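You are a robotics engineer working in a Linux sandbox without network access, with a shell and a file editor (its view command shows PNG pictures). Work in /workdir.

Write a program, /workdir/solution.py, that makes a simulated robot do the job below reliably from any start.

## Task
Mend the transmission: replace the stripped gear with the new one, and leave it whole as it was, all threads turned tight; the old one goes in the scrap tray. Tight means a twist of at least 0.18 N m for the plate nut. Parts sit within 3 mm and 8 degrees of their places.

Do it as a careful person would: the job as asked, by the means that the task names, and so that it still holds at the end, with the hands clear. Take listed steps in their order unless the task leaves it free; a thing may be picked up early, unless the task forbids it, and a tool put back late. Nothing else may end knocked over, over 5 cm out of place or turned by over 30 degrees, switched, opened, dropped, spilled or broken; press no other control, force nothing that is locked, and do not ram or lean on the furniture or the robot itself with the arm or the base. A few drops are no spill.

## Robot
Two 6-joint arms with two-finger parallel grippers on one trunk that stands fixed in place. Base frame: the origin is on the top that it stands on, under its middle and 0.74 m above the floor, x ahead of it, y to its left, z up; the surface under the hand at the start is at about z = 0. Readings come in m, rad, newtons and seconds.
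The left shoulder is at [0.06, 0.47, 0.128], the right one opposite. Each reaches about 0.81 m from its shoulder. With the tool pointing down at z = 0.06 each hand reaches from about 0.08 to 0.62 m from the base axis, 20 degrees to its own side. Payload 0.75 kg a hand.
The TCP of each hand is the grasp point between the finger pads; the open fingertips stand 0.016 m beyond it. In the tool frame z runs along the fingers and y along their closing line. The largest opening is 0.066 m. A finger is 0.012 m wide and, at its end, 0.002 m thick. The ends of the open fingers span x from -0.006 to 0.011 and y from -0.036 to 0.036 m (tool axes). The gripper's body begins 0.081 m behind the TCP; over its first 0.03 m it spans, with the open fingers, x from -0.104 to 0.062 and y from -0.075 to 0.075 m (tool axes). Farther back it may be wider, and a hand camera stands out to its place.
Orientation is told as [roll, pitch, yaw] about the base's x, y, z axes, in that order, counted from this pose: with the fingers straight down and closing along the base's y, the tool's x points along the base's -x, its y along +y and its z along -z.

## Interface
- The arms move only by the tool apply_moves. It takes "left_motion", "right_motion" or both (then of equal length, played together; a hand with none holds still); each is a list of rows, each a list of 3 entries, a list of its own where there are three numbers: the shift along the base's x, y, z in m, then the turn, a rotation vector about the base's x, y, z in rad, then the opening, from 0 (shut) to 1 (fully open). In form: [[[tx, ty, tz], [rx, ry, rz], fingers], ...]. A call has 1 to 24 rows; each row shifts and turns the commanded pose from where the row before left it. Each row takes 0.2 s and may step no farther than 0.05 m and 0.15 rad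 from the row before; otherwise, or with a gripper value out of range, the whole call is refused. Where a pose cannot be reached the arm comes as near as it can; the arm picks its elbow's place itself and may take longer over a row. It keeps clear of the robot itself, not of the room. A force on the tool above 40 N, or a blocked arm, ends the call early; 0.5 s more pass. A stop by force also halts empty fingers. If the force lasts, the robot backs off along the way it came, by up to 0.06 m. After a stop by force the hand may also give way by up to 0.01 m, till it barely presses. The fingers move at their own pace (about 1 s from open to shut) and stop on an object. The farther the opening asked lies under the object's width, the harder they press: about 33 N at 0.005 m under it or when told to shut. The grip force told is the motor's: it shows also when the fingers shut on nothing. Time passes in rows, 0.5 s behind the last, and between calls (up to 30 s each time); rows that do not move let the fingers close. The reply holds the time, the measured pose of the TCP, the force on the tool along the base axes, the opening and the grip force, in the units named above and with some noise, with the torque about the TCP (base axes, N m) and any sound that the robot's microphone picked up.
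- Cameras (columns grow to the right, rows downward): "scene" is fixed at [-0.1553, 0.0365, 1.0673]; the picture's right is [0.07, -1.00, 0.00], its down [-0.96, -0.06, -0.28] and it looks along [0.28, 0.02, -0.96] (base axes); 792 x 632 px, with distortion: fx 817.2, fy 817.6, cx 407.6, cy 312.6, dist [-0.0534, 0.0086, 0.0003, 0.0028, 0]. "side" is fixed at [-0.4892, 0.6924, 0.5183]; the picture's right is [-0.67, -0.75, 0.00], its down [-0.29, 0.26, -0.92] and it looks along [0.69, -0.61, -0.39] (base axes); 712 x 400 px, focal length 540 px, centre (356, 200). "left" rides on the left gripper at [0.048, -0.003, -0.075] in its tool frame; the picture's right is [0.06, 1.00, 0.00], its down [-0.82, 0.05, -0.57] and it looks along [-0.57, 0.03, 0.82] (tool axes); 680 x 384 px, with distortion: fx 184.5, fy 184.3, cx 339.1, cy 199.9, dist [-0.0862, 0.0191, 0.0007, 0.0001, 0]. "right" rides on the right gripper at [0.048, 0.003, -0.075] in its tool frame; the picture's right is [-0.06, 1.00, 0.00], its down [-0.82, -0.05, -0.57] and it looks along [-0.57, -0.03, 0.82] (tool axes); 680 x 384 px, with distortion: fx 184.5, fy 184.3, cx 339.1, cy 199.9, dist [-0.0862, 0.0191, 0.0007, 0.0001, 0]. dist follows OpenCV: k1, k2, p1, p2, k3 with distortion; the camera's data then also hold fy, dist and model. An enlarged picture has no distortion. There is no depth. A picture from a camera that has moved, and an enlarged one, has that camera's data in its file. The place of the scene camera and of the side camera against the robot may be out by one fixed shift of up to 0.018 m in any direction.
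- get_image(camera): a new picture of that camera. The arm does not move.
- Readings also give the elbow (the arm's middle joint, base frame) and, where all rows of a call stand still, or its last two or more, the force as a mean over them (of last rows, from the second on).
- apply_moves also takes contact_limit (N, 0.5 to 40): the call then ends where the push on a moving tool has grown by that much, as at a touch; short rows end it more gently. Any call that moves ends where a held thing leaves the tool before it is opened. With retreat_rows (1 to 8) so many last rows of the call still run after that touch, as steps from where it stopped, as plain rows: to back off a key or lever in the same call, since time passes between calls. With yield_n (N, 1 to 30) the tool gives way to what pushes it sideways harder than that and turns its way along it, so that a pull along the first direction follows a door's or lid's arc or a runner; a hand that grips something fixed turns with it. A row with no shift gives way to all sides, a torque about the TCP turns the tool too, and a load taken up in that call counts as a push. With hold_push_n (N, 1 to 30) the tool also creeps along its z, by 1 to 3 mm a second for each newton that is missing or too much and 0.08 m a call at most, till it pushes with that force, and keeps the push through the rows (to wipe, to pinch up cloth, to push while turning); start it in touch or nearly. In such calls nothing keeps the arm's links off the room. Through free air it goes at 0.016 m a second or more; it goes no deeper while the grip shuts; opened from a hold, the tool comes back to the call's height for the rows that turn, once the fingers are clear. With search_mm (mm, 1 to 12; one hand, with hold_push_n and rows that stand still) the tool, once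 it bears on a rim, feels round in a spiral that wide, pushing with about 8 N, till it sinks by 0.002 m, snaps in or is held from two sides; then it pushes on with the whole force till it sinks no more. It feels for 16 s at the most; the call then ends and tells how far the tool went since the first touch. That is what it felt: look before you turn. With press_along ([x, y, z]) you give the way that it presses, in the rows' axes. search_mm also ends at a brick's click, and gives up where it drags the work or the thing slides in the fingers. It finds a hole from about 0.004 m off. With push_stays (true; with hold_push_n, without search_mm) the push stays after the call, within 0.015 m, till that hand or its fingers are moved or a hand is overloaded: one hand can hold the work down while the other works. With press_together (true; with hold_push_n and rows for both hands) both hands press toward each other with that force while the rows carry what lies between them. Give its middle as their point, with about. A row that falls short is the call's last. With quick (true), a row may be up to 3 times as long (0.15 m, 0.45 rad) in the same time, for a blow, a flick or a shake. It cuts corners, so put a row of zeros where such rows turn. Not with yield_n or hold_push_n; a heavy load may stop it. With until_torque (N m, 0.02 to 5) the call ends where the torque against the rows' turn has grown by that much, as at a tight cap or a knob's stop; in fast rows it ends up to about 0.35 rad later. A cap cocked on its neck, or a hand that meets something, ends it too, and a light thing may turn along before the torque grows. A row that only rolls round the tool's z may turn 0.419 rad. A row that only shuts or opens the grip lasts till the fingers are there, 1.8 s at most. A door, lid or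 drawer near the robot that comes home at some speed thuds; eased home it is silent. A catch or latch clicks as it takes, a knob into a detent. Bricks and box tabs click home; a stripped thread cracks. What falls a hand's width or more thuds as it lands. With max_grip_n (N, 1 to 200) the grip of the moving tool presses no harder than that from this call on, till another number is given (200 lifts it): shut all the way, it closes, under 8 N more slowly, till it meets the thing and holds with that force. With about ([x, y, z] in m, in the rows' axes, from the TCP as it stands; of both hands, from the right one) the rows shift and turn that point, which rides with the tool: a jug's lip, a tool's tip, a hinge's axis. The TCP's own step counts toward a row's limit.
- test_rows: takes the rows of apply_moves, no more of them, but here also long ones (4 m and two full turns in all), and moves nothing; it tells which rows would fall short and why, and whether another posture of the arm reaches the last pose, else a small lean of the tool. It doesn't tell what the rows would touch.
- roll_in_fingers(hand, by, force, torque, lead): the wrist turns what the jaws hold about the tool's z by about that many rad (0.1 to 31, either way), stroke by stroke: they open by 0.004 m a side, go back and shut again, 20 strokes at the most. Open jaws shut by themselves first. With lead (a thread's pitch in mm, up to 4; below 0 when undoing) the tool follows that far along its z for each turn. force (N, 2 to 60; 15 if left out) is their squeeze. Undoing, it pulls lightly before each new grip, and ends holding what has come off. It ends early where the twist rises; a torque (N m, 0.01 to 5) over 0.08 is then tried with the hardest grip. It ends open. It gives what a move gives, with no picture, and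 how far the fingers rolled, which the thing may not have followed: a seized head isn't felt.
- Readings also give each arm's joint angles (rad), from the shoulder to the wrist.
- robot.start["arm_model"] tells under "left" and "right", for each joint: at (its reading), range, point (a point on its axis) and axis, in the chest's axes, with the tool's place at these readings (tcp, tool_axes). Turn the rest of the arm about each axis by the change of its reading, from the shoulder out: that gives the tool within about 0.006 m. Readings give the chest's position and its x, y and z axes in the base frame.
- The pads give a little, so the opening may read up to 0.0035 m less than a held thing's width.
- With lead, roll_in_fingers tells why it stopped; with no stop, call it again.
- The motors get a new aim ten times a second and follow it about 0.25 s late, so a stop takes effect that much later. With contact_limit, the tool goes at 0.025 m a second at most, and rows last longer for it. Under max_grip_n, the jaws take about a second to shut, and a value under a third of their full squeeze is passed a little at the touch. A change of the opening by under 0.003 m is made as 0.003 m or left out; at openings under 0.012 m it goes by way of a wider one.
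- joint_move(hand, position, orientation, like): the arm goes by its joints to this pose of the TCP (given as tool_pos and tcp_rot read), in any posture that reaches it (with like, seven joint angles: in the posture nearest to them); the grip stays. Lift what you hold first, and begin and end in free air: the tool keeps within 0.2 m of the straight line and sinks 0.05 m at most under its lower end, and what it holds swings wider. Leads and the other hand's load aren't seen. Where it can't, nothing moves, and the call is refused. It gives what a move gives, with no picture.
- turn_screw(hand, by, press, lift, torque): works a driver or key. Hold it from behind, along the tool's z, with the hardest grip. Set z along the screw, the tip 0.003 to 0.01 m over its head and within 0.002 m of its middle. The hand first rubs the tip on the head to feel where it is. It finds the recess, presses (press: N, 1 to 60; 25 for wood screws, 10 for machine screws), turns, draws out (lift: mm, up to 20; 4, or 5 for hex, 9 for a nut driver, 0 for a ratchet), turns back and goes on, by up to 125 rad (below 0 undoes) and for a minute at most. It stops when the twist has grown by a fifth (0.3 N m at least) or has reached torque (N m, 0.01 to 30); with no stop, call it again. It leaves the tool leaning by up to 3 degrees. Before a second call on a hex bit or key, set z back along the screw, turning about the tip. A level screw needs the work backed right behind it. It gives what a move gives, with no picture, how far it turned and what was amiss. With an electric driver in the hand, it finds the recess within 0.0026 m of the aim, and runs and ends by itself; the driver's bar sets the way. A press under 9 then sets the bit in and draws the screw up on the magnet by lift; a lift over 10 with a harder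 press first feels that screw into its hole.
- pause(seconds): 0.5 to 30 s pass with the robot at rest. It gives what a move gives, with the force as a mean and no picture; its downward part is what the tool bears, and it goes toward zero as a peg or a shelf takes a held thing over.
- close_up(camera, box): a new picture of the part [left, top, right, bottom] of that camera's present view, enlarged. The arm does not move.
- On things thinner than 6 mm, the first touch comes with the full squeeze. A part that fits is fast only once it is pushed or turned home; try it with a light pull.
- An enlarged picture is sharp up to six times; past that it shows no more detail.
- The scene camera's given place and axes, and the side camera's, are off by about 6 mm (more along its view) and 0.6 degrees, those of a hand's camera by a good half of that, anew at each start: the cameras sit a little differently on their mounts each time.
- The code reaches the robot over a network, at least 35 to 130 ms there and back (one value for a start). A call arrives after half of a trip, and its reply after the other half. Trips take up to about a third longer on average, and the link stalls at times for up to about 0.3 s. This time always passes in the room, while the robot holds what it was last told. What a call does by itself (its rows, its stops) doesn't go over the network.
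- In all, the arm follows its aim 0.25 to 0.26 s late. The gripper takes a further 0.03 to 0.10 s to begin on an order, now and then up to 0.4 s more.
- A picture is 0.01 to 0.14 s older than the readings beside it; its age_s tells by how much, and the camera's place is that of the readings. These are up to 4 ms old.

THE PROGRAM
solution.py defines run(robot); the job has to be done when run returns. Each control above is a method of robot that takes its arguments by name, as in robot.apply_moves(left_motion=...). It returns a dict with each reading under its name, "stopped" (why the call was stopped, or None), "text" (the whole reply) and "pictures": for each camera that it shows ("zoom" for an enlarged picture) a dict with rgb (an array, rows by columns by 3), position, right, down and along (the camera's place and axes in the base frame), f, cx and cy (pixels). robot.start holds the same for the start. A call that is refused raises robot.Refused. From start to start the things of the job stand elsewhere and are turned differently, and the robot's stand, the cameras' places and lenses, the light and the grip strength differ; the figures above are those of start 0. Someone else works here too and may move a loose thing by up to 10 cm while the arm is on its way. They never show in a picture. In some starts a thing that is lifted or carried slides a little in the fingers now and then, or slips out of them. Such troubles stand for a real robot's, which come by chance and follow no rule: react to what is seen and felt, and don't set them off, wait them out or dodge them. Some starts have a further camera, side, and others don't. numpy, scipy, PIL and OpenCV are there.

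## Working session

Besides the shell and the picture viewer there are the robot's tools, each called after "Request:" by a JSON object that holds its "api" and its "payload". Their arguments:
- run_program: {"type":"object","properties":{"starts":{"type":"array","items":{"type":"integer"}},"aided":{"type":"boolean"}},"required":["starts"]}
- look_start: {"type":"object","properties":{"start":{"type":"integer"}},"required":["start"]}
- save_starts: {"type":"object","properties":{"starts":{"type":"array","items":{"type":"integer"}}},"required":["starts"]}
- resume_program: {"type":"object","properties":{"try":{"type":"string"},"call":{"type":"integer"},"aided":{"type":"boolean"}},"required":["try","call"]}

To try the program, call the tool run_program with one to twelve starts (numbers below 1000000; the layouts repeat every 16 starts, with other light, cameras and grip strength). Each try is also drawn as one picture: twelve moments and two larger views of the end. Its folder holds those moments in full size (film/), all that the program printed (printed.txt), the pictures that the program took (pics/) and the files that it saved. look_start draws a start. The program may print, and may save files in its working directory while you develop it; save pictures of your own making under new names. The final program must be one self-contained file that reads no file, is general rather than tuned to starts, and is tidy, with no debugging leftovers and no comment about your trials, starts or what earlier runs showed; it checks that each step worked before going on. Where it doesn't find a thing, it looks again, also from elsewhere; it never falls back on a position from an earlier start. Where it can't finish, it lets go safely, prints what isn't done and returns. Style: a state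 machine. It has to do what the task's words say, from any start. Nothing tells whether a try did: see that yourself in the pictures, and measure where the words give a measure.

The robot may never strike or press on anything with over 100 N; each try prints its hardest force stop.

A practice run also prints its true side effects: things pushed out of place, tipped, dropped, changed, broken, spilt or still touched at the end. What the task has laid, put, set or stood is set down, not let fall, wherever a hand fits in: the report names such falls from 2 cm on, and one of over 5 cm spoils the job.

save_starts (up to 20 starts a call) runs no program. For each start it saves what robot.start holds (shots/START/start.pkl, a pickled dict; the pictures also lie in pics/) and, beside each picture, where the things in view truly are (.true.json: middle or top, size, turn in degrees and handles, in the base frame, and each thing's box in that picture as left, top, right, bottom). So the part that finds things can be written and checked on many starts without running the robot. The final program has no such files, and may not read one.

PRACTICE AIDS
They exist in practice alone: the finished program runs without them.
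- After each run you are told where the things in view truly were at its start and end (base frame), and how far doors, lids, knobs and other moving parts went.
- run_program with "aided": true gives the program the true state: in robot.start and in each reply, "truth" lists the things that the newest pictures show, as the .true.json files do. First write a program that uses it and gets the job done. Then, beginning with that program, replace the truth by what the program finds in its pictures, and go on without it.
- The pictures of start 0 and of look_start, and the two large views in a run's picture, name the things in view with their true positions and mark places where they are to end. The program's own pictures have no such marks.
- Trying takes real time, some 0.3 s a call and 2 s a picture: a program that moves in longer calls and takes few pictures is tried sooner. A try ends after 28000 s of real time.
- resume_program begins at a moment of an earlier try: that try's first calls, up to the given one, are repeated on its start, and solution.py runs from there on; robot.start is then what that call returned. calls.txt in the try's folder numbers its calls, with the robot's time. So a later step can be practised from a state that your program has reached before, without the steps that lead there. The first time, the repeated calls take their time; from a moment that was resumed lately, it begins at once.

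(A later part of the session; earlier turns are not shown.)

Request:
{"api": "run_program", "payload": {"starts": [162,164,165,166,167,168,169,170,171,172,173,174]}}

```text
start 162: the program ran to its end; ended at 1062 s after 801 calls; force stops 0; side effects: none; picture: runs/036_start162/film.png
truly, at the start (base frame, m): lower sleeve middle [0.14, 0.036, 0.077], turned -90.0 degrees; new gear middle [0.023, 0.311, 0.006], turned -24.0 degrees; brass pinion middle [0.14, 0.074, 0.094], turned -90.0 degrees; output gear middle [0.14, 0.036, 0.09], turned -90.0 degrees; bearing plate middle [0.14, 0.06, 0.112], turned -90.0 degrees; output pulley middle [0.14, 0.036, 0.126], turned -90.0 degrees; plate nut middle [0.14, 0.146, 0.127], turned -90.0 degrees; plate nut middle [0.14, -0.026, 0.127], turned -90.0 degrees; shaft keeper middle [0.14, 0.036, 0.144], turned -90.0 degrees; stripped gear middle [0.14, 0.074, 0.076], turned -90.0 degrees; scrap tray top [0.225, -0.22, 0.004], turned -90.0 degrees; leaflet middle [0.284, 0.321, 0.133], turned -91.0 degrees; scrap tray middle [0.225, -0.22, 0.013], turned -90.0 degrees; pine blank middle [0.4, -0.24, 0.01], turned 91.0 degrees; cordless driver middle [0.533, 0.187, 0.028], turned 90.0 degrees; driver chuck middle [0.45, 0.281, 0.028], turned to 0.0 degrees (shut 0.0, open 360.0)
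truly, at the end (base frame, m): lower sleeve middle [0.14, 0.036, 0.077], turned -90.0 degrees; new gear middle [0.14, 0.073, 0.076], turned -30.0 degrees; brass pinion middle [0.14, 0.074, 0.094], turned -90.0 degrees; output gear middle [0.14, 0.036, 0.09], turned -90.0 degrees; bearing plate middle [0.139, 0.06, 0.112], turned -90.0 degrees; output pulley middle [0.14, 0.035, 0.126], turned -91.0 degrees; plate nut middle [0.14, 0.146, 0.127], turned 146.0 degrees; plate nut middle [0.14, -0.026, 0.127], turned 62.0 degrees; shaft keeper middle [0.14, 0.036, 0.144], turned 0.0 degrees; stripped gear middle [0.224, -0.218, 0.01], turned 111.0 degrees; scrap tray top [0.225, -0.219, 0.004], turned -90.0 degrees; leaflet middle [0.284, 0.321, 0.133], turned -91.0 degrees; scrap tray middle [0.225, -0.219, 0.013], turned -90.0 degrees; pine blank middle [0.4, -0.35, 0.01], turned 83.0 degrees; pine blank middle [0.4, -0.24, 0.01], turned 91.0 degrees; wood block middle [0.177, -0.666, 0.023], turned -125.0 degrees
truly, parts that move: driver chuck turns from 0 (shut) to 360 (open) degrees: 0 at the start, 0 to 0 on the way, 0 at the end; wood screw turns from 0 (shut) to 3240 (open) degrees: 0 at the start, 0 to 0 on the way, 0 at the end; cordless driver trigger slides from 0 (shut) to 7 (open) mm: -0 at the start, -0 to -0 on the way, -0 at the end
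park: the right arm was stopped: stopped in row 3 (right hand): the held thing left the tool; the commanded pose is now the measured one
pick_up: the spacer is not where it lay
The transmission is mended and the stripped gear lies in the scrap tray.
calls 802 real 916 s

start 164: the program ran to its end; ended at 1110 s after 809 calls; force stops 0; side effects: none; picture: runs/036_start164/film.png
truly, at the start (base frame, m): lower sleeve middle [0.14, 0.036, 0.077], turned -90.0 degrees; new gear middle [0.075, 0.309, 0.006], turned 80.0 degrees; brass pinion middle [0.14, 0.074, 0.094], turned -90.0 degrees; output gear middle [0.14, 0.036, 0.09], turned -90.0 degrees; bearing plate middle [0.14, 0.06, 0.112], turned -90.0 degrees; output pulley middle [0.14, 0.036, 0.126], turned -90.0 degrees; plate nut middle [0.14, 0.146, 0.127], turned -90.0 degrees; plate nut middle [0.14, -0.026, 0.127], turned -90.0 degrees; shaft keeper middle [0.14, 0.036, 0.144], turned -90.0 degrees; stripped gear middle [0.14, 0.074, 0.076], turned -90.0 degrees; scrap tray top [0.225, -0.22, 0.004], turned -90.0 degrees; leaflet middle [0.298, 0.283, 0.133], turned -88.0 degrees; scrap tray middle [0.225, -0.22, 0.013], turned -90.0 degrees; pine blank middle [0.4, -0.24, 0.01], turned 91.0 degrees; cordless driver middle [0.533, 0.187, 0.028], turned 90.0 degrees; wood screw middle [0.57, -0.09, 0.076], turned to 0.0 degrees (shut 0.0, open 3240.0)
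truly, at the end (base frame, m): lower sleeve middle [0.14, 0.036, 0.077], turned -90.0 degrees; new gear middle [0.14, 0.073, 0.076], turned 90.0 degrees; brass pinion middle [0.14, 0.074, 0.094], turned -90.0 degrees; output gear middle [0.14, 0.036, 0.09], turned -90.0 degrees; bearing plate middle [0.14, 0.06, 0.112], turned -90.0 degrees; output pulley middle [0.14, 0.036, 0.126], turned -151.0 degrees; plate nut middle [0.14, 0.146, 0.127], turned 152.0 degrees; plate nut middle [0.14, -0.026, 0.127], turned 18.0 degrees; shaft keeper middle [0.14, 0.036, 0.144], turned 0.0 degrees; stripped gear middle [0.224, -0.224, 0.01], turned 119.0 degrees; scrap tray top [0.222, -0.224, 0.004], turned -90.0 degrees; leaflet middle [0.298, 0.283, 0.133], turned -88.0 degrees; scrap tray middle [0.222, -0.224, 0.013], turned -90.0 degrees; pine blank middle [0.4, -0.35, 0.01], turned 83.0 degrees; pine blank middle [0.4, -0.24, 0.01], turned 91.0 degrees; parts bin middle [0.207, -0.675, 0.045], turned 145.0 degrees
truly, parts that move: wood screw turns from 0 (shut) to 3240 (open) degrees: 0 at the start, 0 to 0 on the way, 0 at the end; cordless driver trigger slides from 0 (shut) to 7 (open) mm: -0 at the start, -0 to -0 on the way, -0 at the end
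pick_up: the spacer is not where it lay
The transmission is mended and the stripped gear lies in the scrap tray.
calls 810 real 967 s

start 165: the program ran to its end; ended at 1107 s after 784 calls; force stops 0; side effects: none; picture: runs/036_start165/film.png
truly, at the start (base frame, m): lower sleeve middle [0.14, 0.036, 0.077], turned -90.0 degrees; new gear middle [0.008, 0.297, 0.006], turned -91.0 degrees; brass pinion middle [0.14, 0.074, 0.094], turned -90.0 degrees; output gear middle [0.14, 0.036, 0.09], turned -90.0 degrees; bearing plate middle [0.14, 0.06, 0.112], turned -90.0 degrees; output pulley middle [0.14, 0.036, 0.126], turned -90.0 degrees; plate nut middle [0.14, 0.146, 0.127], turned -90.0 degrees; plate nut middle [0.14, -0.026, 0.127], turned -90.0 degrees; shaft keeper middle [0.14, 0.036, 0.144], turned -90.0 degrees; stripped gear middle [0.14, 0.074, 0.076], turned -90.0 degrees; scrap tray top [0.225, -0.22, 0.004], turned -90.0 degrees; leaflet middle [0.299, 0.317, 0.133], turned -89.0 degrees; scrap tray middle [0.225, -0.22, 0.013], turned -90.0 degrees; pine blank middle [0.4, -0.24, 0.01], turned 91.0 degrees; driver chuck middle [0.45, 0.281, 0.028], turned to 0.0 degrees (shut 0.0, open 360.0); cordless driver middle [0.533, 0.187, 0.028], turned 90.0 degrees
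truly, at the end (base frame, m): lower sleeve middle [0.14, 0.036, 0.077], turned -90.0 degrees; new gear middle [0.14, 0.074, 0.076], turned -90.0 degrees; brass pinion middle [0.14, 0.074, 0.094], turned -90.0 degrees; output gear middle [0.14, 0.036, 0.09], turned -30.0 degrees; bearing plate middle [0.14, 0.061, 0.112], turned -90.0 degrees; output pulley middle [0.14, 0.036, 0.126], turned -150.0 degrees; plate nut middle [0.14, 0.146, 0.127], turned 156.0 degrees; plate nut middle [0.14, -0.026, 0.127], turned 15.0 degrees; shaft keeper middle [0.14, 0.036, 0.144], turned -90.0 degrees; stripped gear middle [0.226, -0.211, 0.01], turned 118.0 degrees; scrap tray top [0.225, -0.219, 0.004], turned -90.0 degrees; leaflet middle [0.299, 0.317, 0.133], turned -89.0 degrees; scrap tray middle [0.225, -0.219, 0.013], turned -90.0 degrees; pine blank middle [0.4, -0.35, 0.01], turned 83.0 degrees; pine blank middle [0.4, -0.24, 0.01], turned 91.0 degrees; driver chuck middle [0.45, 0.281, 0.028], turned to 0.0 degrees (shut 0.0, open 360.0)
truly, parts that move: driver chuck turns from 0 (shut) to 360 (open) degrees: 0 at the start, 0 to 0 on the way, 0 at the end; wood screw turns from 0 (shut) to 3240 (open) degrees: 0 at the start, 0 to 0 on the way, 0 at the end; cordless driver trigger slides from 0 (shut) to 7 (open) mm: -0 at the start, -0 to -0 on the way, -0 at the end
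The transmission is mended and the stripped gear lies in the scrap tray.
calls 785 real 1002 s

start 166: the program ran to its end; ended at 1135 s after 829 calls; force stops 0; side effects: none; picture: runs/036_start166/film.png
truly, at the start (base frame, m): new gear middle [0.053, 0.194, 0.006], turned 144.0 degrees; brass pinion middle [0.14, 0.074, 0.094], turned -90.0 degrees; output gear middle [0.14, 0.036, 0.09], turned -90.0 degrees; bearing plate middle [0.14, 0.06, 0.112], turned -90.0 degrees; output pulley middle [0.14, 0.036, 0.126], turned -90.0 degrees; plate nut middle [0.14, 0.146, 0.127], turned -90.0 degrees; plate nut middle [0.14, -0.026, 0.127], turned -90.0 degrees; shaft keeper middle [0.14, 0.036, 0.144], turned -90.0 degrees; stripped gear middle [0.14, 0.074, 0.076], turned -90.0 degrees; scrap tray top [0.225, -0.22, 0.004], turned -90.0 degrees; leaflet middle [0.304, 0.298, 0.133], turned -90.0 degrees; scrap tray middle [0.225, -0.22, 0.013], turned -90.0 degrees; pine blank middle [0.4, -0.24, 0.01], turned 91.0 degrees; cordless driver middle [0.533, 0.187, 0.028], turned 90.0 degrees; pine blank middle [0.4, -0.35, 0.01], turned 83.0 degrees; drill battery pack middle [0.61, 0.165, 0.039], turned 90.0 degrees
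truly, at the end (base frame, m): new gear middle [0.14, 0.074, 0.076], turned -150.0 degrees; brass pinion middle [0.14, 0.073, 0.094], turned -90.0 degrees; output gear middle [0.14, 0.036, 0.09], turned -90.0 degrees; bearing plate middle [0.141, 0.061, 0.112], turned -90.0 degrees; output pulley middle [0.14, 0.035, 0.126], turned -90.0 degrees; plate nut middle [0.14, 0.146, 0.127], turned -178.0 degrees; plate nut middle [0.14, -0.026, 0.127], turned 34.0 degrees; shaft keeper middle [0.14, 0.036, 0.144], turned -123.0 degrees; stripped gear middle [0.225, -0.221, 0.01], turned 109.0 degrees; scrap tray top [0.225, -0.22, 0.004], turned -90.0 degrees; leaflet middle [0.304, 0.298, 0.133], turned -90.0 degrees; scrap tray middle [0.225, -0.22, 0.013], turned -90.0 degrees; pine blank middle [0.4, -0.24, 0.01], turned 91.0 degrees; pine blank middle [0.4, -0.35, 0.01], turned 83.0 degrees; wood block middle [0.177, -0.666, 0.023], turned -125.0 degrees; parts bin middle [0.207, -0.675, 0.045], turned 145.0 degrees
truly, parts that move: cordless driver trigger slides from 0 (shut) to 7 (open) mm: -0 at the start, -0 to -0 on the way, -0 at the end
pick_up: the pinion is not where it lay
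The transmission is mended and the stripped gear lies in the scrap tray.
calls 830 real 987 s

start 167: the program ran to its end; ended at 1111 s after 785 calls; force stops 0; side effects: none; picture: runs/036_start167/film.png
truly, at the start (base frame, m): lower sleeve middle [0.14, 0.036, 0.077], turned -90.0 degrees; new gear middle [0.113, 0.305, 0.006], turned -131.0 degrees; brass pinion middle [0.14, 0.074, 0.094], turned -90.0 degrees; output gear middle [0.14, 0.036, 0.09], turned -90.0 degrees; bearing plate middle [0.14, 0.06, 0.112], turned -90.0 degrees; output pulley middle [0.14, 0.036, 0.126], turned -90.0 degrees; plate nut middle [0.14, 0.146, 0.127], turned -90.0 degrees; plate nut middle [0.14, -0.026, 0.127], turned -90.0 degrees; shaft keeper middle [0.14, 0.036, 0.144], turned -90.0 degrees; stripped gear middle [0.14, 0.074, 0.076], turned -90.0 degrees; scrap tray top [0.225, -0.22, 0.004], turned -90.0 degrees; scrap tray middle [0.225, -0.22, 0.013], turned -90.0 degrees; leaflet middle [0.306, 0.349, 0.133], turned -90.0 degrees; pine blank middle [0.4, -0.24, 0.01], turned 91.0 degrees; driver chuck middle [0.45, 0.281, 0.028], turned to 0.0 degrees (shut 0.0, open 360.0); cordless driver middle [0.533, 0.188, 0.028], turned 90.0 degrees
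truly, at the end (base frame, m): lower sleeve middle [0.14, 0.036, 0.077], turned -90.0 degrees; new gear middle [0.14, 0.074, 0.076], turned -150.0 degrees; brass pinion middle [0.14, 0.074, 0.094], turned -90.0 degrees; output gear middle [0.14, 0.036, 0.09], turned -90.0 degrees; bearing plate middle [0.14, 0.06, 0.112], turned -90.0 degrees; output pulley middle [0.14, 0.036, 0.126], turned -150.0 degrees; plate nut middle [0.14, 0.146, 0.127], turned 158.0 degrees; plate nut middle [0.14, -0.026, 0.127], turned 27.0 degrees; shaft keeper middle [0.14, 0.036, 0.144], turned -90.0 degrees; stripped gear middle [0.223, -0.209, 0.01], turned 103.0 degrees; scrap tray top [0.226, -0.219, 0.004], turned -90.0 degrees; leaflet middle [0.306, 0.349, 0.133], turned -90.0 degrees; scrap tray middle [0.226, -0.219, 0.013], turned -90.0 degrees; pine blank middle [0.4, -0.35, 0.01], turned 83.0 degrees; pine blank middle [0.4, -0.24, 0.01], turned 91.0 degrees; driver chuck middle [0.45, 0.281, 0.028], turned to 0.0 degrees (shut 0.0, open 360.0)
truly, parts that move: driver chuck turns from 0 (shut) to 360 (open) degrees: 0 at the start, 0 to 0 on the way, 0 at the end; wood screw turns from 0 (shut) to 3240 (open) degrees: 0 at the start, 0 to 0 on the way, 0 at the end; wood screw turns from 0 (shut) to 3240 (open) degrees: 0 at the start, 0 to 0 on the way, 0 at the end; wood screw turns from 0 (shut) to 3240 (open) degrees: 0 at the start, 0 to 0 on the way, 0 at the end; cordless driver trigger slides from 0 (shut) to 7 (open) mm: -0 at the start, -0 to -0 on the way, -0 at the end
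The transmission is mended and the stripped gear lies in the scrap tray.
calls 786 real 937 s

start 168: the program ran to its end; ended at 1094 s after 825 calls; force stops 0; side effects: none; picture: runs/036_start168/film.png
truly, at the start (base frame, m): lower sleeve middle [0.14, 0.036, 0.077], turned -90.0 degrees; new gear middle [0.067, 0.325, 0.006], turned 55.0 degrees; brass pinion middle [0.14, 0.074, 0.094], turned -90.0 degrees; output gear middle [0.14, 0.036, 0.09], turned -90.0 degrees; bearing plate middle [0.14, 0.06, 0.112], turned -90.0 degrees; output pulley middle [0.14, 0.036, 0.126], turned -90.0 degrees; plate nut middle [0.14, 0.146, 0.127], turned -90.0 degrees; plate nut middle [0.14, -0.026, 0.127], turned -90.0 degrees; shaft keeper middle [0.14, 0.036, 0.144], turned -90.0 degrees; stripped gear middle [0.14, 0.074, 0.076], turned -90.0 degrees; scrap tray top [0.225, -0.22, 0.004], turned -90.0 degrees; leaflet middle [0.291, 0.326, 0.133], turned -89.0 degrees; driver chuck middle [0.45, 0.281, 0.028], turned to 0.0 degrees (shut 0.0, open 360.0); scrap tray middle [0.225, -0.22, 0.013], turned -90.0 degrees; cordless driver middle [0.533, 0.188, 0.028], turned 90.0 degrees; pine blank middle [0.4, -0.24, 0.01], turned 91.0 degrees
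truly, at the end (base frame, m): lower sleeve middle [0.14, 0.036, 0.077], turned -90.0 degrees; new gear middle [0.14, 0.074, 0.076], turned 30.0 degrees; brass pinion middle [0.14, 0.074, 0.094], turned -90.0 degrees; output gear middle [0.14, 0.036, 0.09], turned -30.0 degrees; bearing plate middle [0.14, 0.059, 0.112], turned -90.0 degrees; output pulley middle [0.14, 0.035, 0.126], turned -151.0 degrees; plate nut middle [0.14, 0.146, 0.127], turned 144.0 degrees; plate nut middle [0.14, -0.026, 0.127], turned 29.0 degrees; shaft keeper middle [0.14, 0.036, 0.144], turned -90.0 degrees; stripped gear middle [0.228, -0.211, 0.01], turned 117.0 degrees; scrap tray top [0.226, -0.219, 0.004], turned -90.0 degrees; leaflet middle [0.291, 0.326, 0.133], turned -89.0 degrees; scrap tray middle [0.226, -0.219, 0.013], turned -90.0 degrees; pine blank middle [0.4, -0.35, 0.01], turned 83.0 degrees; pine blank middle [0.4, -0.24, 0.01], turned 91.0 degrees; driver chuck middle [0.45, 0.281, 0.028], turned to 0.0 degrees (shut 0.0, open 360.0)
truly, parts that move: driver chuck turns from 0 (shut) to 360 (open) degrees: 0 at the start, 0 to 0 on the way, 0 at the end; wood screw turns from 0 (shut) to 3240 (open) degrees: 0 at the start, 0 to 0 on the way, 0 at the end; cordless driver trigger slides from 0 (shut) to 7 (open) mm: -0 at the start, -0 to -0 on the way, -0 at the end
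The transmission is mended and the stripped gear lies in the scrap tray.
calls 826 real 947 s

start 169: the program ran to its end; ended at 1116 s after 862 calls; force stops 0; side effects: none; picture: runs/036_start169/film.png
truly, at the start (base frame, m): new gear middle [0.009, 0.259, 0.006], turned 140.0 degrees; brass pinion middle [0.14, 0.074, 0.094], turned -90.0 degrees; output gear middle [0.14, 0.036, 0.09], turned -90.0 degrees; bearing plate middle [0.14, 0.06, 0.112], turned -90.0 degrees; output pulley middle [0.14, 0.036, 0.126], turned -90.0 degrees; plate nut middle [0.14, 0.146, 0.127], turned -90.0 degrees; plate nut middle [0.14, -0.026, 0.127], turned -90.0 degrees; shaft keeper middle [0.14, 0.036, 0.144], turned -90.0 degrees; stripped gear middle [0.14, 0.074, 0.076], turned -90.0 degrees; scrap tray top [0.225, -0.22, 0.004], turned -90.0 degrees; leaflet middle [0.293, 0.345, 0.133], turned -89.0 degrees; scrap tray middle [0.225, -0.22, 0.013], turned -90.0 degrees; cordless driver middle [0.533, 0.188, 0.028], turned 90.0 degrees; pine blank middle [0.4, -0.24, 0.01], turned 91.0 degrees; wood screw middle [0.57, -0.09, 0.076], turned to 0.0 degrees (shut 0.0, open 3240.0); pine blank middle [0.4, -0.35, 0.01], turned 83.0 degrees
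truly, at the end (base frame, m): new gear middle [0.14, 0.074, 0.076], turned 150.0 degrees; brass pinion middle [0.14, 0.073, 0.094], turned -90.0 degrees; output gear middle [0.14, 0.036, 0.09], turned -90.0 degrees; bearing plate middle [0.14, 0.06, 0.112], turned -90.0 degrees; output pulley middle [0.14, 0.036, 0.126], turned -151.0 degrees; plate nut middle [0.14, 0.146, 0.127], turned 152.0 degrees; plate nut middle [0.14, -0.026, 0.127], turned 32.0 degrees; shaft keeper middle [0.14, 0.036, 0.144], turned -90.0 degrees; stripped gear middle [0.225, -0.21, 0.01], turned 110.0 degrees; scrap tray top [0.226, -0.219, 0.004], turned -90.0 degrees; leaflet middle [0.293, 0.345, 0.133], turned -89.0 degrees; scrap tray middle [0.226, -0.219, 0.013], turned -90.0 degrees; pine blank middle [0.4, -0.35, 0.01], turned 83.0 degrees; pine blank middle [0.4, -0.24, 0.01], turned 91.0 degrees; parts bin middle [0.207, -0.675, 0.045], turned 145.0 degrees
truly, parts that move: wood screw turns from 0 (shut) to 3240 (open) degrees: 0 at the start, 0 to 0 on the way, 0 at the end; cordless driver trigger slides from 0 (shut) to 7 (open) mm: -0 at the start, -0 to -0 on the way, -0 at the end
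fit: the left arm was stopped: stopped in row 2 (left hand): the held thing left the tool; the commanded pose is now the measured one
fit: the right arm was stopped: stopped in row 4 (right hand): the held thing left the tool; the commanded pose is now the measured one
The transmission is mended and the stripped gear lies in the scrap tray.
calls 863 real 1026 s

start 170: the program ran to its end; ended at 1082 s after 800 calls; force stops 0; side effects: none; picture: runs/036_start170/film.png
truly, at the start (base frame, m): lower sleeve middle [0.14, 0.036, 0.077], turned -90.0 degrees; new gear middle [-0.006, 0.241, 0.006], turned 58.0 degrees; brass pinion middle [0.14, 0.074, 0.094], turned -90.0 degrees; output gear middle [0.14, 0.036, 0.09], turned -90.0 degrees; gear spacer middle [0.14, 0.036, 0.102], turned -90.0 degrees; bearing plate middle [0.14, 0.06, 0.112], turned -90.0 degrees; output pulley middle [0.14, 0.036, 0.126], turned -90.0 degrees; plate nut middle [0.14, 0.146, 0.127], turned -90.0 degrees; plate nut middle [0.14, -0.026, 0.127], turned -90.0 degrees; shaft keeper middle [0.14, 0.036, 0.144], turned -90.0 degrees; stripped gear middle [0.14, 0.074, 0.076], turned -90.0 degrees; scrap tray top [0.225, -0.22, 0.004], turned -90.0 degrees; leaflet middle [0.29, 0.339, 0.133], turned -86.0 degrees; cordless driver middle [0.533, 0.187, 0.028], turned 90.0 degrees; driver chuck middle [0.45, 0.281, 0.028], turned to 0.0 degrees (shut 0.0, open 360.0); pine blank middle [0.4, -0.35, 0.01], turned 83.0 degrees
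truly, at the end (base frame, m): lower sleeve middle [0.14, 0.036, 0.077], turned -90.0 degrees; new gear middle [0.14, 0.073, 0.076], turned 30.0 degrees; brass pinion middle [0.14, 0.074, 0.094], turned -90.0 degrees; output gear middle [0.14, 0.036, 0.09], turned 90.0 degrees; gear spacer middle [0.14, 0.036, 0.102], turned -90.0 degrees; bearing plate middle [0.14, 0.06, 0.112], turned -90.0 degrees; output pulley middle [0.14, 0.036, 0.126], turned -151.0 degrees; plate nut middle [0.14, 0.146, 0.127], turned 152.0 degrees; plate nut middle [0.14, -0.026, 0.127], turned 14.0 degrees; shaft keeper middle [0.14, 0.036, 0.144], turned 0.0 degrees; stripped gear middle [0.225, -0.212, 0.01], turned 110.0 degrees; scrap tray top [0.225, -0.22, 0.004], turned -90.0 degrees; leaflet middle [0.29, 0.339, 0.133], turned -86.0 degrees; scrap tray middle [0.225, -0.22, 0.013], turned -90.0 degrees; pine blank middle [0.4, -0.35, 0.01], turned 83.0 degrees; pine blank middle [0.4, -0.24, 0.01], turned 91.0 degrees
truly, parts that move: driver chuck turns from 0 (shut) to 360 (open) degrees: 0 at the start, 0 to 0 on the way, 0 at the end; cordless driver trigger slides from 0 (shut) to 7 (open) mm: -0 at the start, -0 to -0 on the way, -0 at the end
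pick_up: the output gear is not where it lay
The transmission is mended and the stripped gear lies in the scrap tray.
calls 801 real 931 s

start 171: the program ran to its end; ended at 1042 s after 787 calls; force stops 0; side effects: none; picture: runs/036_start171/film.png
truly, at the start (base frame, m): new gear middle [0.006, 0.294, 0.006], turned -174.0 degrees; brass pinion middle [0.14, 0.074, 0.094], turned -90.0 degrees; output gear middle [0.14, 0.036, 0.09], turned -90.0 degrees; bearing plate middle [0.14, 0.06, 0.112], turned -90.0 degrees; output pulley middle [0.14, 0.036, 0.126], turned -90.0 degrees; plate nut middle [0.14, 0.146, 0.127], turned -90.0 degrees; plate nut middle [0.14, -0.026, 0.127], turned -90.0 degrees; shaft keeper middle [0.14, 0.036, 0.144], turned -90.0 degrees; stripped gear middle [0.14, 0.074, 0.076], turned -90.0 degrees; scrap tray top [0.225, -0.22, 0.004], turned -90.0 degrees; scrap tray middle [0.225, -0.22, 0.013], turned -90.0 degrees; leaflet middle [0.309, 0.335, 0.133], turned -90.0 degrees; pine blank middle [0.4, -0.24, 0.01], turned 91.0 degrees; cordless driver middle [0.533, 0.188, 0.028], turned 90.0 degrees; driver chuck middle [0.45, 0.281, 0.028], turned to 0.0 degrees (shut 0.0, open 360.0); wood screw middle [0.57, -0.09, 0.076], turned to 0.0 degrees (shut 0.0, open 3240.0)
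truly, at the end (base frame, m): new gear middle [0.14, 0.073, 0.076], turned -150.0 degrees; brass pinion middle [0.14, 0.074, 0.094], turned -90.0 degrees; output gear middle [0.14, 0.036, 0.09], turned -150.0 degrees; bearing plate middle [0.141, 0.06, 0.112], turned -90.0 degrees; output pulley middle [0.14, 0.036, 0.126], turned -90.0 degrees; plate nut middle [0.14, 0.146, 0.127], turned 148.0 degrees; plate nut middle [0.14, -0.026, 0.127], turned 38.0 degrees; shaft keeper middle [0.14, 0.036, 0.144], turned -90.0 degrees; stripped gear middle [0.224, -0.219, 0.01], turned 111.0 degrees; scrap tray top [0.225, -0.22, 0.004], turned -90.0 degrees; leaflet middle [0.309, 0.335, 0.133], turned -90.0 degrees; scrap tray middle [0.225, -0.22, 0.013], turned -90.0 degrees; pine blank middle [0.4, -0.35, 0.01], turned 83.0 degrees; pine blank middle [0.4, -0.24, 0.01], turned 91.0 degrees; driver chuck middle [0.45, 0.281, 0.028], turned to 0.0 degrees (shut 0.0, open 360.0); wood block middle [0.177, -0.666, 0.023], turned -125.0 degrees
truly, parts that move: driver chuck turns from 0 (shut) to 360 (open) degrees: 0 at the start, 0 to 0 on the way, 0 at the end; wood screw turns from 0 (shut) to 3240 (open) degrees: 0 at the start, 0 to 0 on the way, 0 at the end; wood screw turns from 0 (shut) to 3240 (open) degrees: 0 at the start, 0 to 0 on the way, 0 at the end; wood screw turns from 0 (shut) to 3240 (open) degrees: 0 at the start, 0 to 0 on the way, 0 at the end; cordless driver trigger slides from 0 (shut) to 7 (open) mm: -0 at the start, -0 to -0 on the way, -0 at the end
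pick_up: the output gear is not where it lay
The transmission is mended and the stripped gear lies in the scrap tray.
calls 788 real 954 s

start 172: the program ran to its end; ended at 1089 s after 784 calls; force stops 0; side effects: none; picture: runs/036_start172/film.png
truly, at the start (base frame, m): new gear middle [0.101, 0.264, 0.006], turned 128.0 degrees; brass pinion middle [0.14, 0.074, 0.094], turned -90.0 degrees; output gear middle [0.14, 0.036, 0.09], turned -90.0 degrees; bearing plate middle [0.14, 0.06, 0.112], turned -90.0 degrees; output pulley middle [0.14, 0.036, 0.126], turned -90.0 degrees; plate nut middle [0.14, 0.146, 0.127], turned -90.0 degrees; plate nut middle [0.14, -0.026, 0.127], turned -90.0 degrees; shaft keeper middle [0.14, 0.036, 0.144], turned -90.0 degrees; stripped gear middle [0.14, 0.074, 0.076], turned -90.0 degrees; scrap tray top [0.231, -0.002, 0.004], turned 93.0 degrees; leaflet middle [0.295, 0.298, 0.133], turned -91.0 degrees; driver chuck middle [0.45, 0.281, 0.028], turned to 0.0 degrees (shut 0.0, open 360.0); cordless driver trigger middle [0.496, 0.187, 0.028], slid to -0.0 (shut 0.0, open 0.007); pine blank middle [0.4, -0.35, 0.01], turned 83.0 degrees; cordless driver middle [0.533, 0.187, 0.028], turned 90.0 degrees; scrap tray middle [0.231, -0.002, 0.013], turned 93.0 degrees
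truly, at the end (base frame, m): new gear middle [0.14, 0.073, 0.076], turned 150.0 degrees; brass pinion middle [0.14, 0.074, 0.094], turned -90.0 degrees; output gear middle [0.14, 0.036, 0.09], turned -90.0 degrees; bearing plate middle [0.14, 0.059, 0.112], turned -90.0 degrees; output pulley middle [0.14, 0.036, 0.126], turned -150.0 degrees; plate nut middle [0.14, 0.146, 0.127], turned 152.0 degrees; plate nut middle [0.14, -0.026, 0.127], turned 24.0 degrees; shaft keeper middle [0.14, 0.036, 0.144], turned -90.0 degrees; stripped gear middle [0.229, -0.001, 0.01], turned -32.0 degrees; scrap tray top [0.231, -0.001, 0.004], turned 93.0 degrees; leaflet middle [0.295, 0.298, 0.133], turned -91.0 degrees; pine blank middle [0.4, -0.35, 0.01], turned 83.0 degrees; pine blank middle [0.4, -0.24, 0.01], turned 91.0 degrees; scrap tray middle [0.231, -0.001, 0.013], turned 93.0 degrees; cordless driver trigger middle [0.496, 0.187, 0.028], slid to -0.0 (shut 0.0, open 0.007); parts bin middle [0.207, -0.675, 0.045], turned 145.0 degrees
truly, parts that move: driver chuck turns from 0 (shut) to 360 (open) degrees: 0 at the start, 0 to 0 on the way, 0 at the end; cordless driver trigger slides from 0 (shut) to 7 (open) mm: -0 at the start, -0 to -0 on the way, -0 at the end; wood screw turns from 0 (shut) to 3240 (open) degrees: 0 at the start, 0 to 0 on the way, 0 at the end
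The transmission is mended and the stripped gear lies in the scrap tray.
calls 785 real 949 s

start 173: the program ran to its end; ended at 1081 s after 827 calls; force stops 0; side effects: none; picture: runs/036_start173/film.png
truly, at the start (base frame, m): lower sleeve middle [0.14, 0.036, 0.077], turned -90.0 degrees; new gear middle [0.066, 0.318, 0.006], turned 89.0 degrees; brass pinion middle [0.14, 0.074, 0.094], turned -90.0 degrees; output gear middle [0.14, 0.036, 0.09], turned -90.0 degrees; bearing plate middle [0.14, 0.06, 0.112], turned -90.0 degrees; output pulley middle [0.14, 0.036, 0.126], turned -90.0 degrees; plate nut middle [0.14, 0.146, 0.127], turned -90.0 degrees; plate nut middle [0.14, -0.026, 0.127], turned -90.0 degrees; shaft keeper middle [0.14, 0.036, 0.144], turned -90.0 degrees; stripped gear middle [0.14, 0.074, 0.076], turned -90.0 degrees; scrap tray top [0.225, -0.22, 0.004], turned -90.0 degrees; leaflet middle [0.294, 0.337, 0.133], turned -87.0 degrees; pine blank middle [0.4, -0.35, 0.01], turned 83.0 degrees; cordless driver middle [0.533, 0.187, 0.028], turned 90.0 degrees; wood block middle [0.226, -0.7, 0.039], turned -125.0 degrees; driver chuck middle [0.45, 0.281, 0.028], turned to 0.0 degrees (shut 0.0, open 360.0)
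truly, at the end (base frame, m): lower sleeve middle [0.14, 0.036, 0.077], turned -90.0 degrees; new gear middle [0.14, 0.073, 0.076], turned 90.0 degrees; brass pinion middle [0.14, 0.074, 0.094], turned -90.0 degrees; output gear middle [0.14, 0.036, 0.09], turned -90.0 degrees; bearing plate middle [0.139, 0.059, 0.112], turned -90.0 degrees; output pulley middle [0.14, 0.036, 0.126], turned -90.0 degrees; plate nut middle [0.14, 0.146, 0.127], turned 160.0 degrees; plate nut middle [0.14, -0.026, 0.127], turned 44.0 degrees; shaft keeper middle [0.14, 0.036, 0.144], turned -77.0 degrees; stripped gear middle [0.227, -0.21, 0.01], turned 105.0 degrees; scrap tray top [0.226, -0.219, 0.004], turned -90.0 degrees; leaflet middle [0.294, 0.337, 0.133], turned -87.0 degrees; scrap tray middle [0.226, -0.219, 0.013], turned -90.0 degrees; pine blank middle [0.4, -0.35, 0.01], turned 83.0 degrees; pine blank middle [0.4, -0.24, 0.01], turned 91.0 degrees; driver chuck middle [0.45, 0.281, 0.028], turned to 0.0 degrees (shut 0.0, open 360.0)
truly, parts that move: driver chuck turns from 0 (shut) to 360 (open) degrees: 0 at the start, 0 to 0 on the way, 0 at the end; wood screw turns from 0 (shut) to 3240 (open) degrees: 0 at the start, 0 to 0 on the way, 0 at the end
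fit: the right arm was stopped: stopped in row 4 (right hand): the held thing left the tool; the commanded pose is now the measured one
The transmission is mended and the stripped gear lies in the scrap tray.
calls 828 real 948 s

start 174: the program ran to its end; ended at 1034 s after 776 calls; force stops 0; side effects: none; picture: runs/036_start174/film.png
truly, at the start (base frame, m): lower sleeve middle [0.14, 0.036, 0.077], turned -90.0 degrees; new gear middle [0.088, 0.27, 0.006], turned 91.0 degrees; brass pinion middle [0.14, 0.074, 0.094], turned -90.0 degrees; output gear middle [0.14, 0.036, 0.09], turned -90.0 degrees; bearing plate middle [0.14, 0.06, 0.112], turned -90.0 degrees; output pulley middle [0.14, 0.036, 0.126], turned -90.0 degrees; plate nut middle [0.14, 0.146, 0.127], turned -90.0 degrees; plate nut middle [0.14, -0.026, 0.127], turned -90.0 degrees; shaft keeper middle [0.14, 0.036, 0.144], turned -90.0 degrees; stripped gear middle [0.14, 0.074, 0.076], turned -90.0 degrees; scrap tray top [0.225, -0.22, 0.004], turned -90.0 degrees; leaflet middle [0.295, 0.309, 0.133], turned -93.0 degrees; scrap tray middle [0.225, -0.22, 0.013], turned -90.0 degrees; pine blank middle [0.4, -0.24, 0.01], turned 91.0 degrees; wood screw middle [0.57, -0.09, 0.076], turned to 0.0 degrees (shut 0.0, open 3240.0); cordless driver middle [0.533, 0.188, 0.028], turned 90.0 degrees
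truly, at the end (base frame, m): lower sleeve middle [0.14, 0.036, 0.077], turned -90.0 degrees; new gear middle [0.14, 0.074, 0.076], turned 90.0 degrees; brass pinion middle [0.14, 0.074, 0.094], turned -90.0 degrees; output gear middle [0.14, 0.036, 0.09], turned -90.0 degrees; bearing plate middle [0.14, 0.061, 0.112], turned -90.0 degrees; output pulley middle [0.14, 0.036, 0.126], turned -90.0 degrees; plate nut middle [0.14, 0.146, 0.127], turned 128.0 degrees; plate nut middle [0.14, -0.026, 0.127], turned 58.0 degrees; shaft keeper middle [0.14, 0.036, 0.144], turned 0.0 degrees; stripped gear middle [0.228, -0.213, 0.01], turned 117.0 degrees; scrap tray top [0.225, -0.22, 0.004], turned -90.0 degrees; leaflet middle [0.295, 0.309, 0.133], turned -93.0 degrees; scrap tray middle [0.225, -0.22, 0.013], turned -90.0 degrees; pine blank middle [0.4, -0.24, 0.01], turned 91.0 degrees; pine blank middle [0.4, -0.35, 0.01], turned 83.0 degrees; wood block middle [0.177, -0.666, 0.023], turned -125.0 degrees
truly, parts that move: wood screw turns from 0 (shut) to 3240 (open) degrees: 0 at the start, 0 to 0 on the way, 0 at the end; wood screw turns from 0 (shut) to 3240 (open) degrees: 0 at the start, 0 to 0 on the way, 0 at the end; wood screw turns from 0 (shut) to 3240 (open) degrees: 0 at the start, 0 to 0 on the way, 0 at the end; driver chuck turns from 0 (shut) to 360 (open) degrees: 0 at the start, 0 to 0 on the way, 0 at the end; cordless driver trigger slides from 0 (shut) to 7 (open) mm: -0 at the start, -0 to -0 on the way, -0 at the end
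The transmission is mended and the stripped gear lies in the scrap tray.
calls 777 real 948 s
```

```bash
cd /workdir && cp -r src /tmp/src_036 && python3 src/stats.py 036 2>&1 | tail -40; grep -h '!!!!!' runs/036_*/log.txt | cut -c1-200
```

```text
036_start162 peak 28 settles 82 fit(j/b):  | tight 9:0.36 11:0.40 | proud -0.4 -0.6 -0.4 -0.2 -0.2 0.2 -0.9 -0.7 0.5
      252 park  row 3 (right hand): the held thing left the
      485 pick_up the spacer is not where it lay
036_start164 peak 25 settles 92 fit(j/b):  | tight 9:0.37 11:0.37 | proud -0.7 -0.5 -1.1 0.4 -0.0 -0.3 -0.6 -1.3 0.7
      490 pick_up the spacer is not where it lay
036_start165 peak 23 settles 81 fit(j/b):  | tight 10:0.36 11:0.41 | proud -0.8 -0.5 -0.4 0.0 0.2 -0.5 -0.1 -0.8 -0.0
036_start166 peak 28 settles 110 fit(j/b):  | tight 10:0.37 11:0.38 | proud -0.4 -0.1 -0.5 -0.2 0.1 -0.1 -0.2 -0.5 0.5
      431 pick_up the pinion is not where it lay
036_start167 peak 25 settles 92 fit(j/b):  | tight 9:0.37 11:0.37 | proud -0.2 -0.3 -0.5 0.1 0.3 -0.1 -0.7 -0.5 0.3
036_start168 peak 25 settles 94 fit(j/b):  | tight 9:0.38 11:0.36 | proud -0.2 -0.5 -0.5 -0.3 0.3 -0.8 -0.4 -1.1 0.3
036_start169 peak 25 settles 109 fit(j/b): rit:1/0 ker:1/0 | tight 10:0.38 11:0.40 | proud -0.3 -0.4 -0.9 -0.3 0.3 0.2 -0.7 -0.2 0.2
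      437 fit  row 2 (left hand): the held thing left the to
      561 fit  row 4 (right hand): the held thing left the 
036_start170 peak 24 settles 93 fit(j/b):  | tight 9:0.36 11:0.40 | proud -0.1 -0.3 -0.6 -0.5 0.1 -0.5 -0.3 -0.8 -0.1
      454 pick_up the output gear is not where it lay
036_start171 peak 25 settles 85 fit(j/b):  | tight 9:0.38 11:0.43 | proud 0.2 -0.3 -0.4 -0.2 -0.5 -0.7 0.2 -1.8 0.7
      445 pick_up the output gear is not where it lay
036_start172 peak 26 settles 70 fit(j/b):  | tight 9:0.36 11:0.38 | proud -0.8 -0.8 -0.6 -0.2 0.1 0.2 -0.1 -0.6 0.2
036_start173 peak 29 settles 86 fit(j/b):  | tight 9:0.38 11:0.43 | proud -0.2 -0.6 -0.5 -0.0 0.1 -0.0 -0.1 -1.0 0.0
      556 fit  row 4 (right hand): the held thing left the 
036_start174 peak 26 settles 77 fit(j/b):  | tight 10:0.47 11:0.39 | proud -0.1 -0.2 -0.5 -0.1 -0.1 -0.2 -0.1 -1.1 0.1
!!!!! 252 park the right arm was stopped: stopped in row 3 (right hand): the held thing left the tool; the commanded pose is now the measured one
!!!!! 485 pick_up the spacer is not where it lay
!!!!! 490 pick_up the spacer is not where it lay
!!!!! 431 pick_up the pinion is not where it lay
!!!!! 437 fit the left arm was stopped: stopped in row 2 (left hand): the held thing left the tool; the commanded pose is now the measured one
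!!!!! 561 fit the right arm was stopped: stopped in row 4 (right hand): the held thing left the tool; the commanded pose is now the measured one
!!!!! 454 pick_up the output gear is not where it lay
!!!!! 445 pick_up the output gear is not where it lay
!!!!! 556 fit the right arm was stopped: stopped in row 4 (right hand): the held thing left the tool; the commanded pose is now the measured one
```

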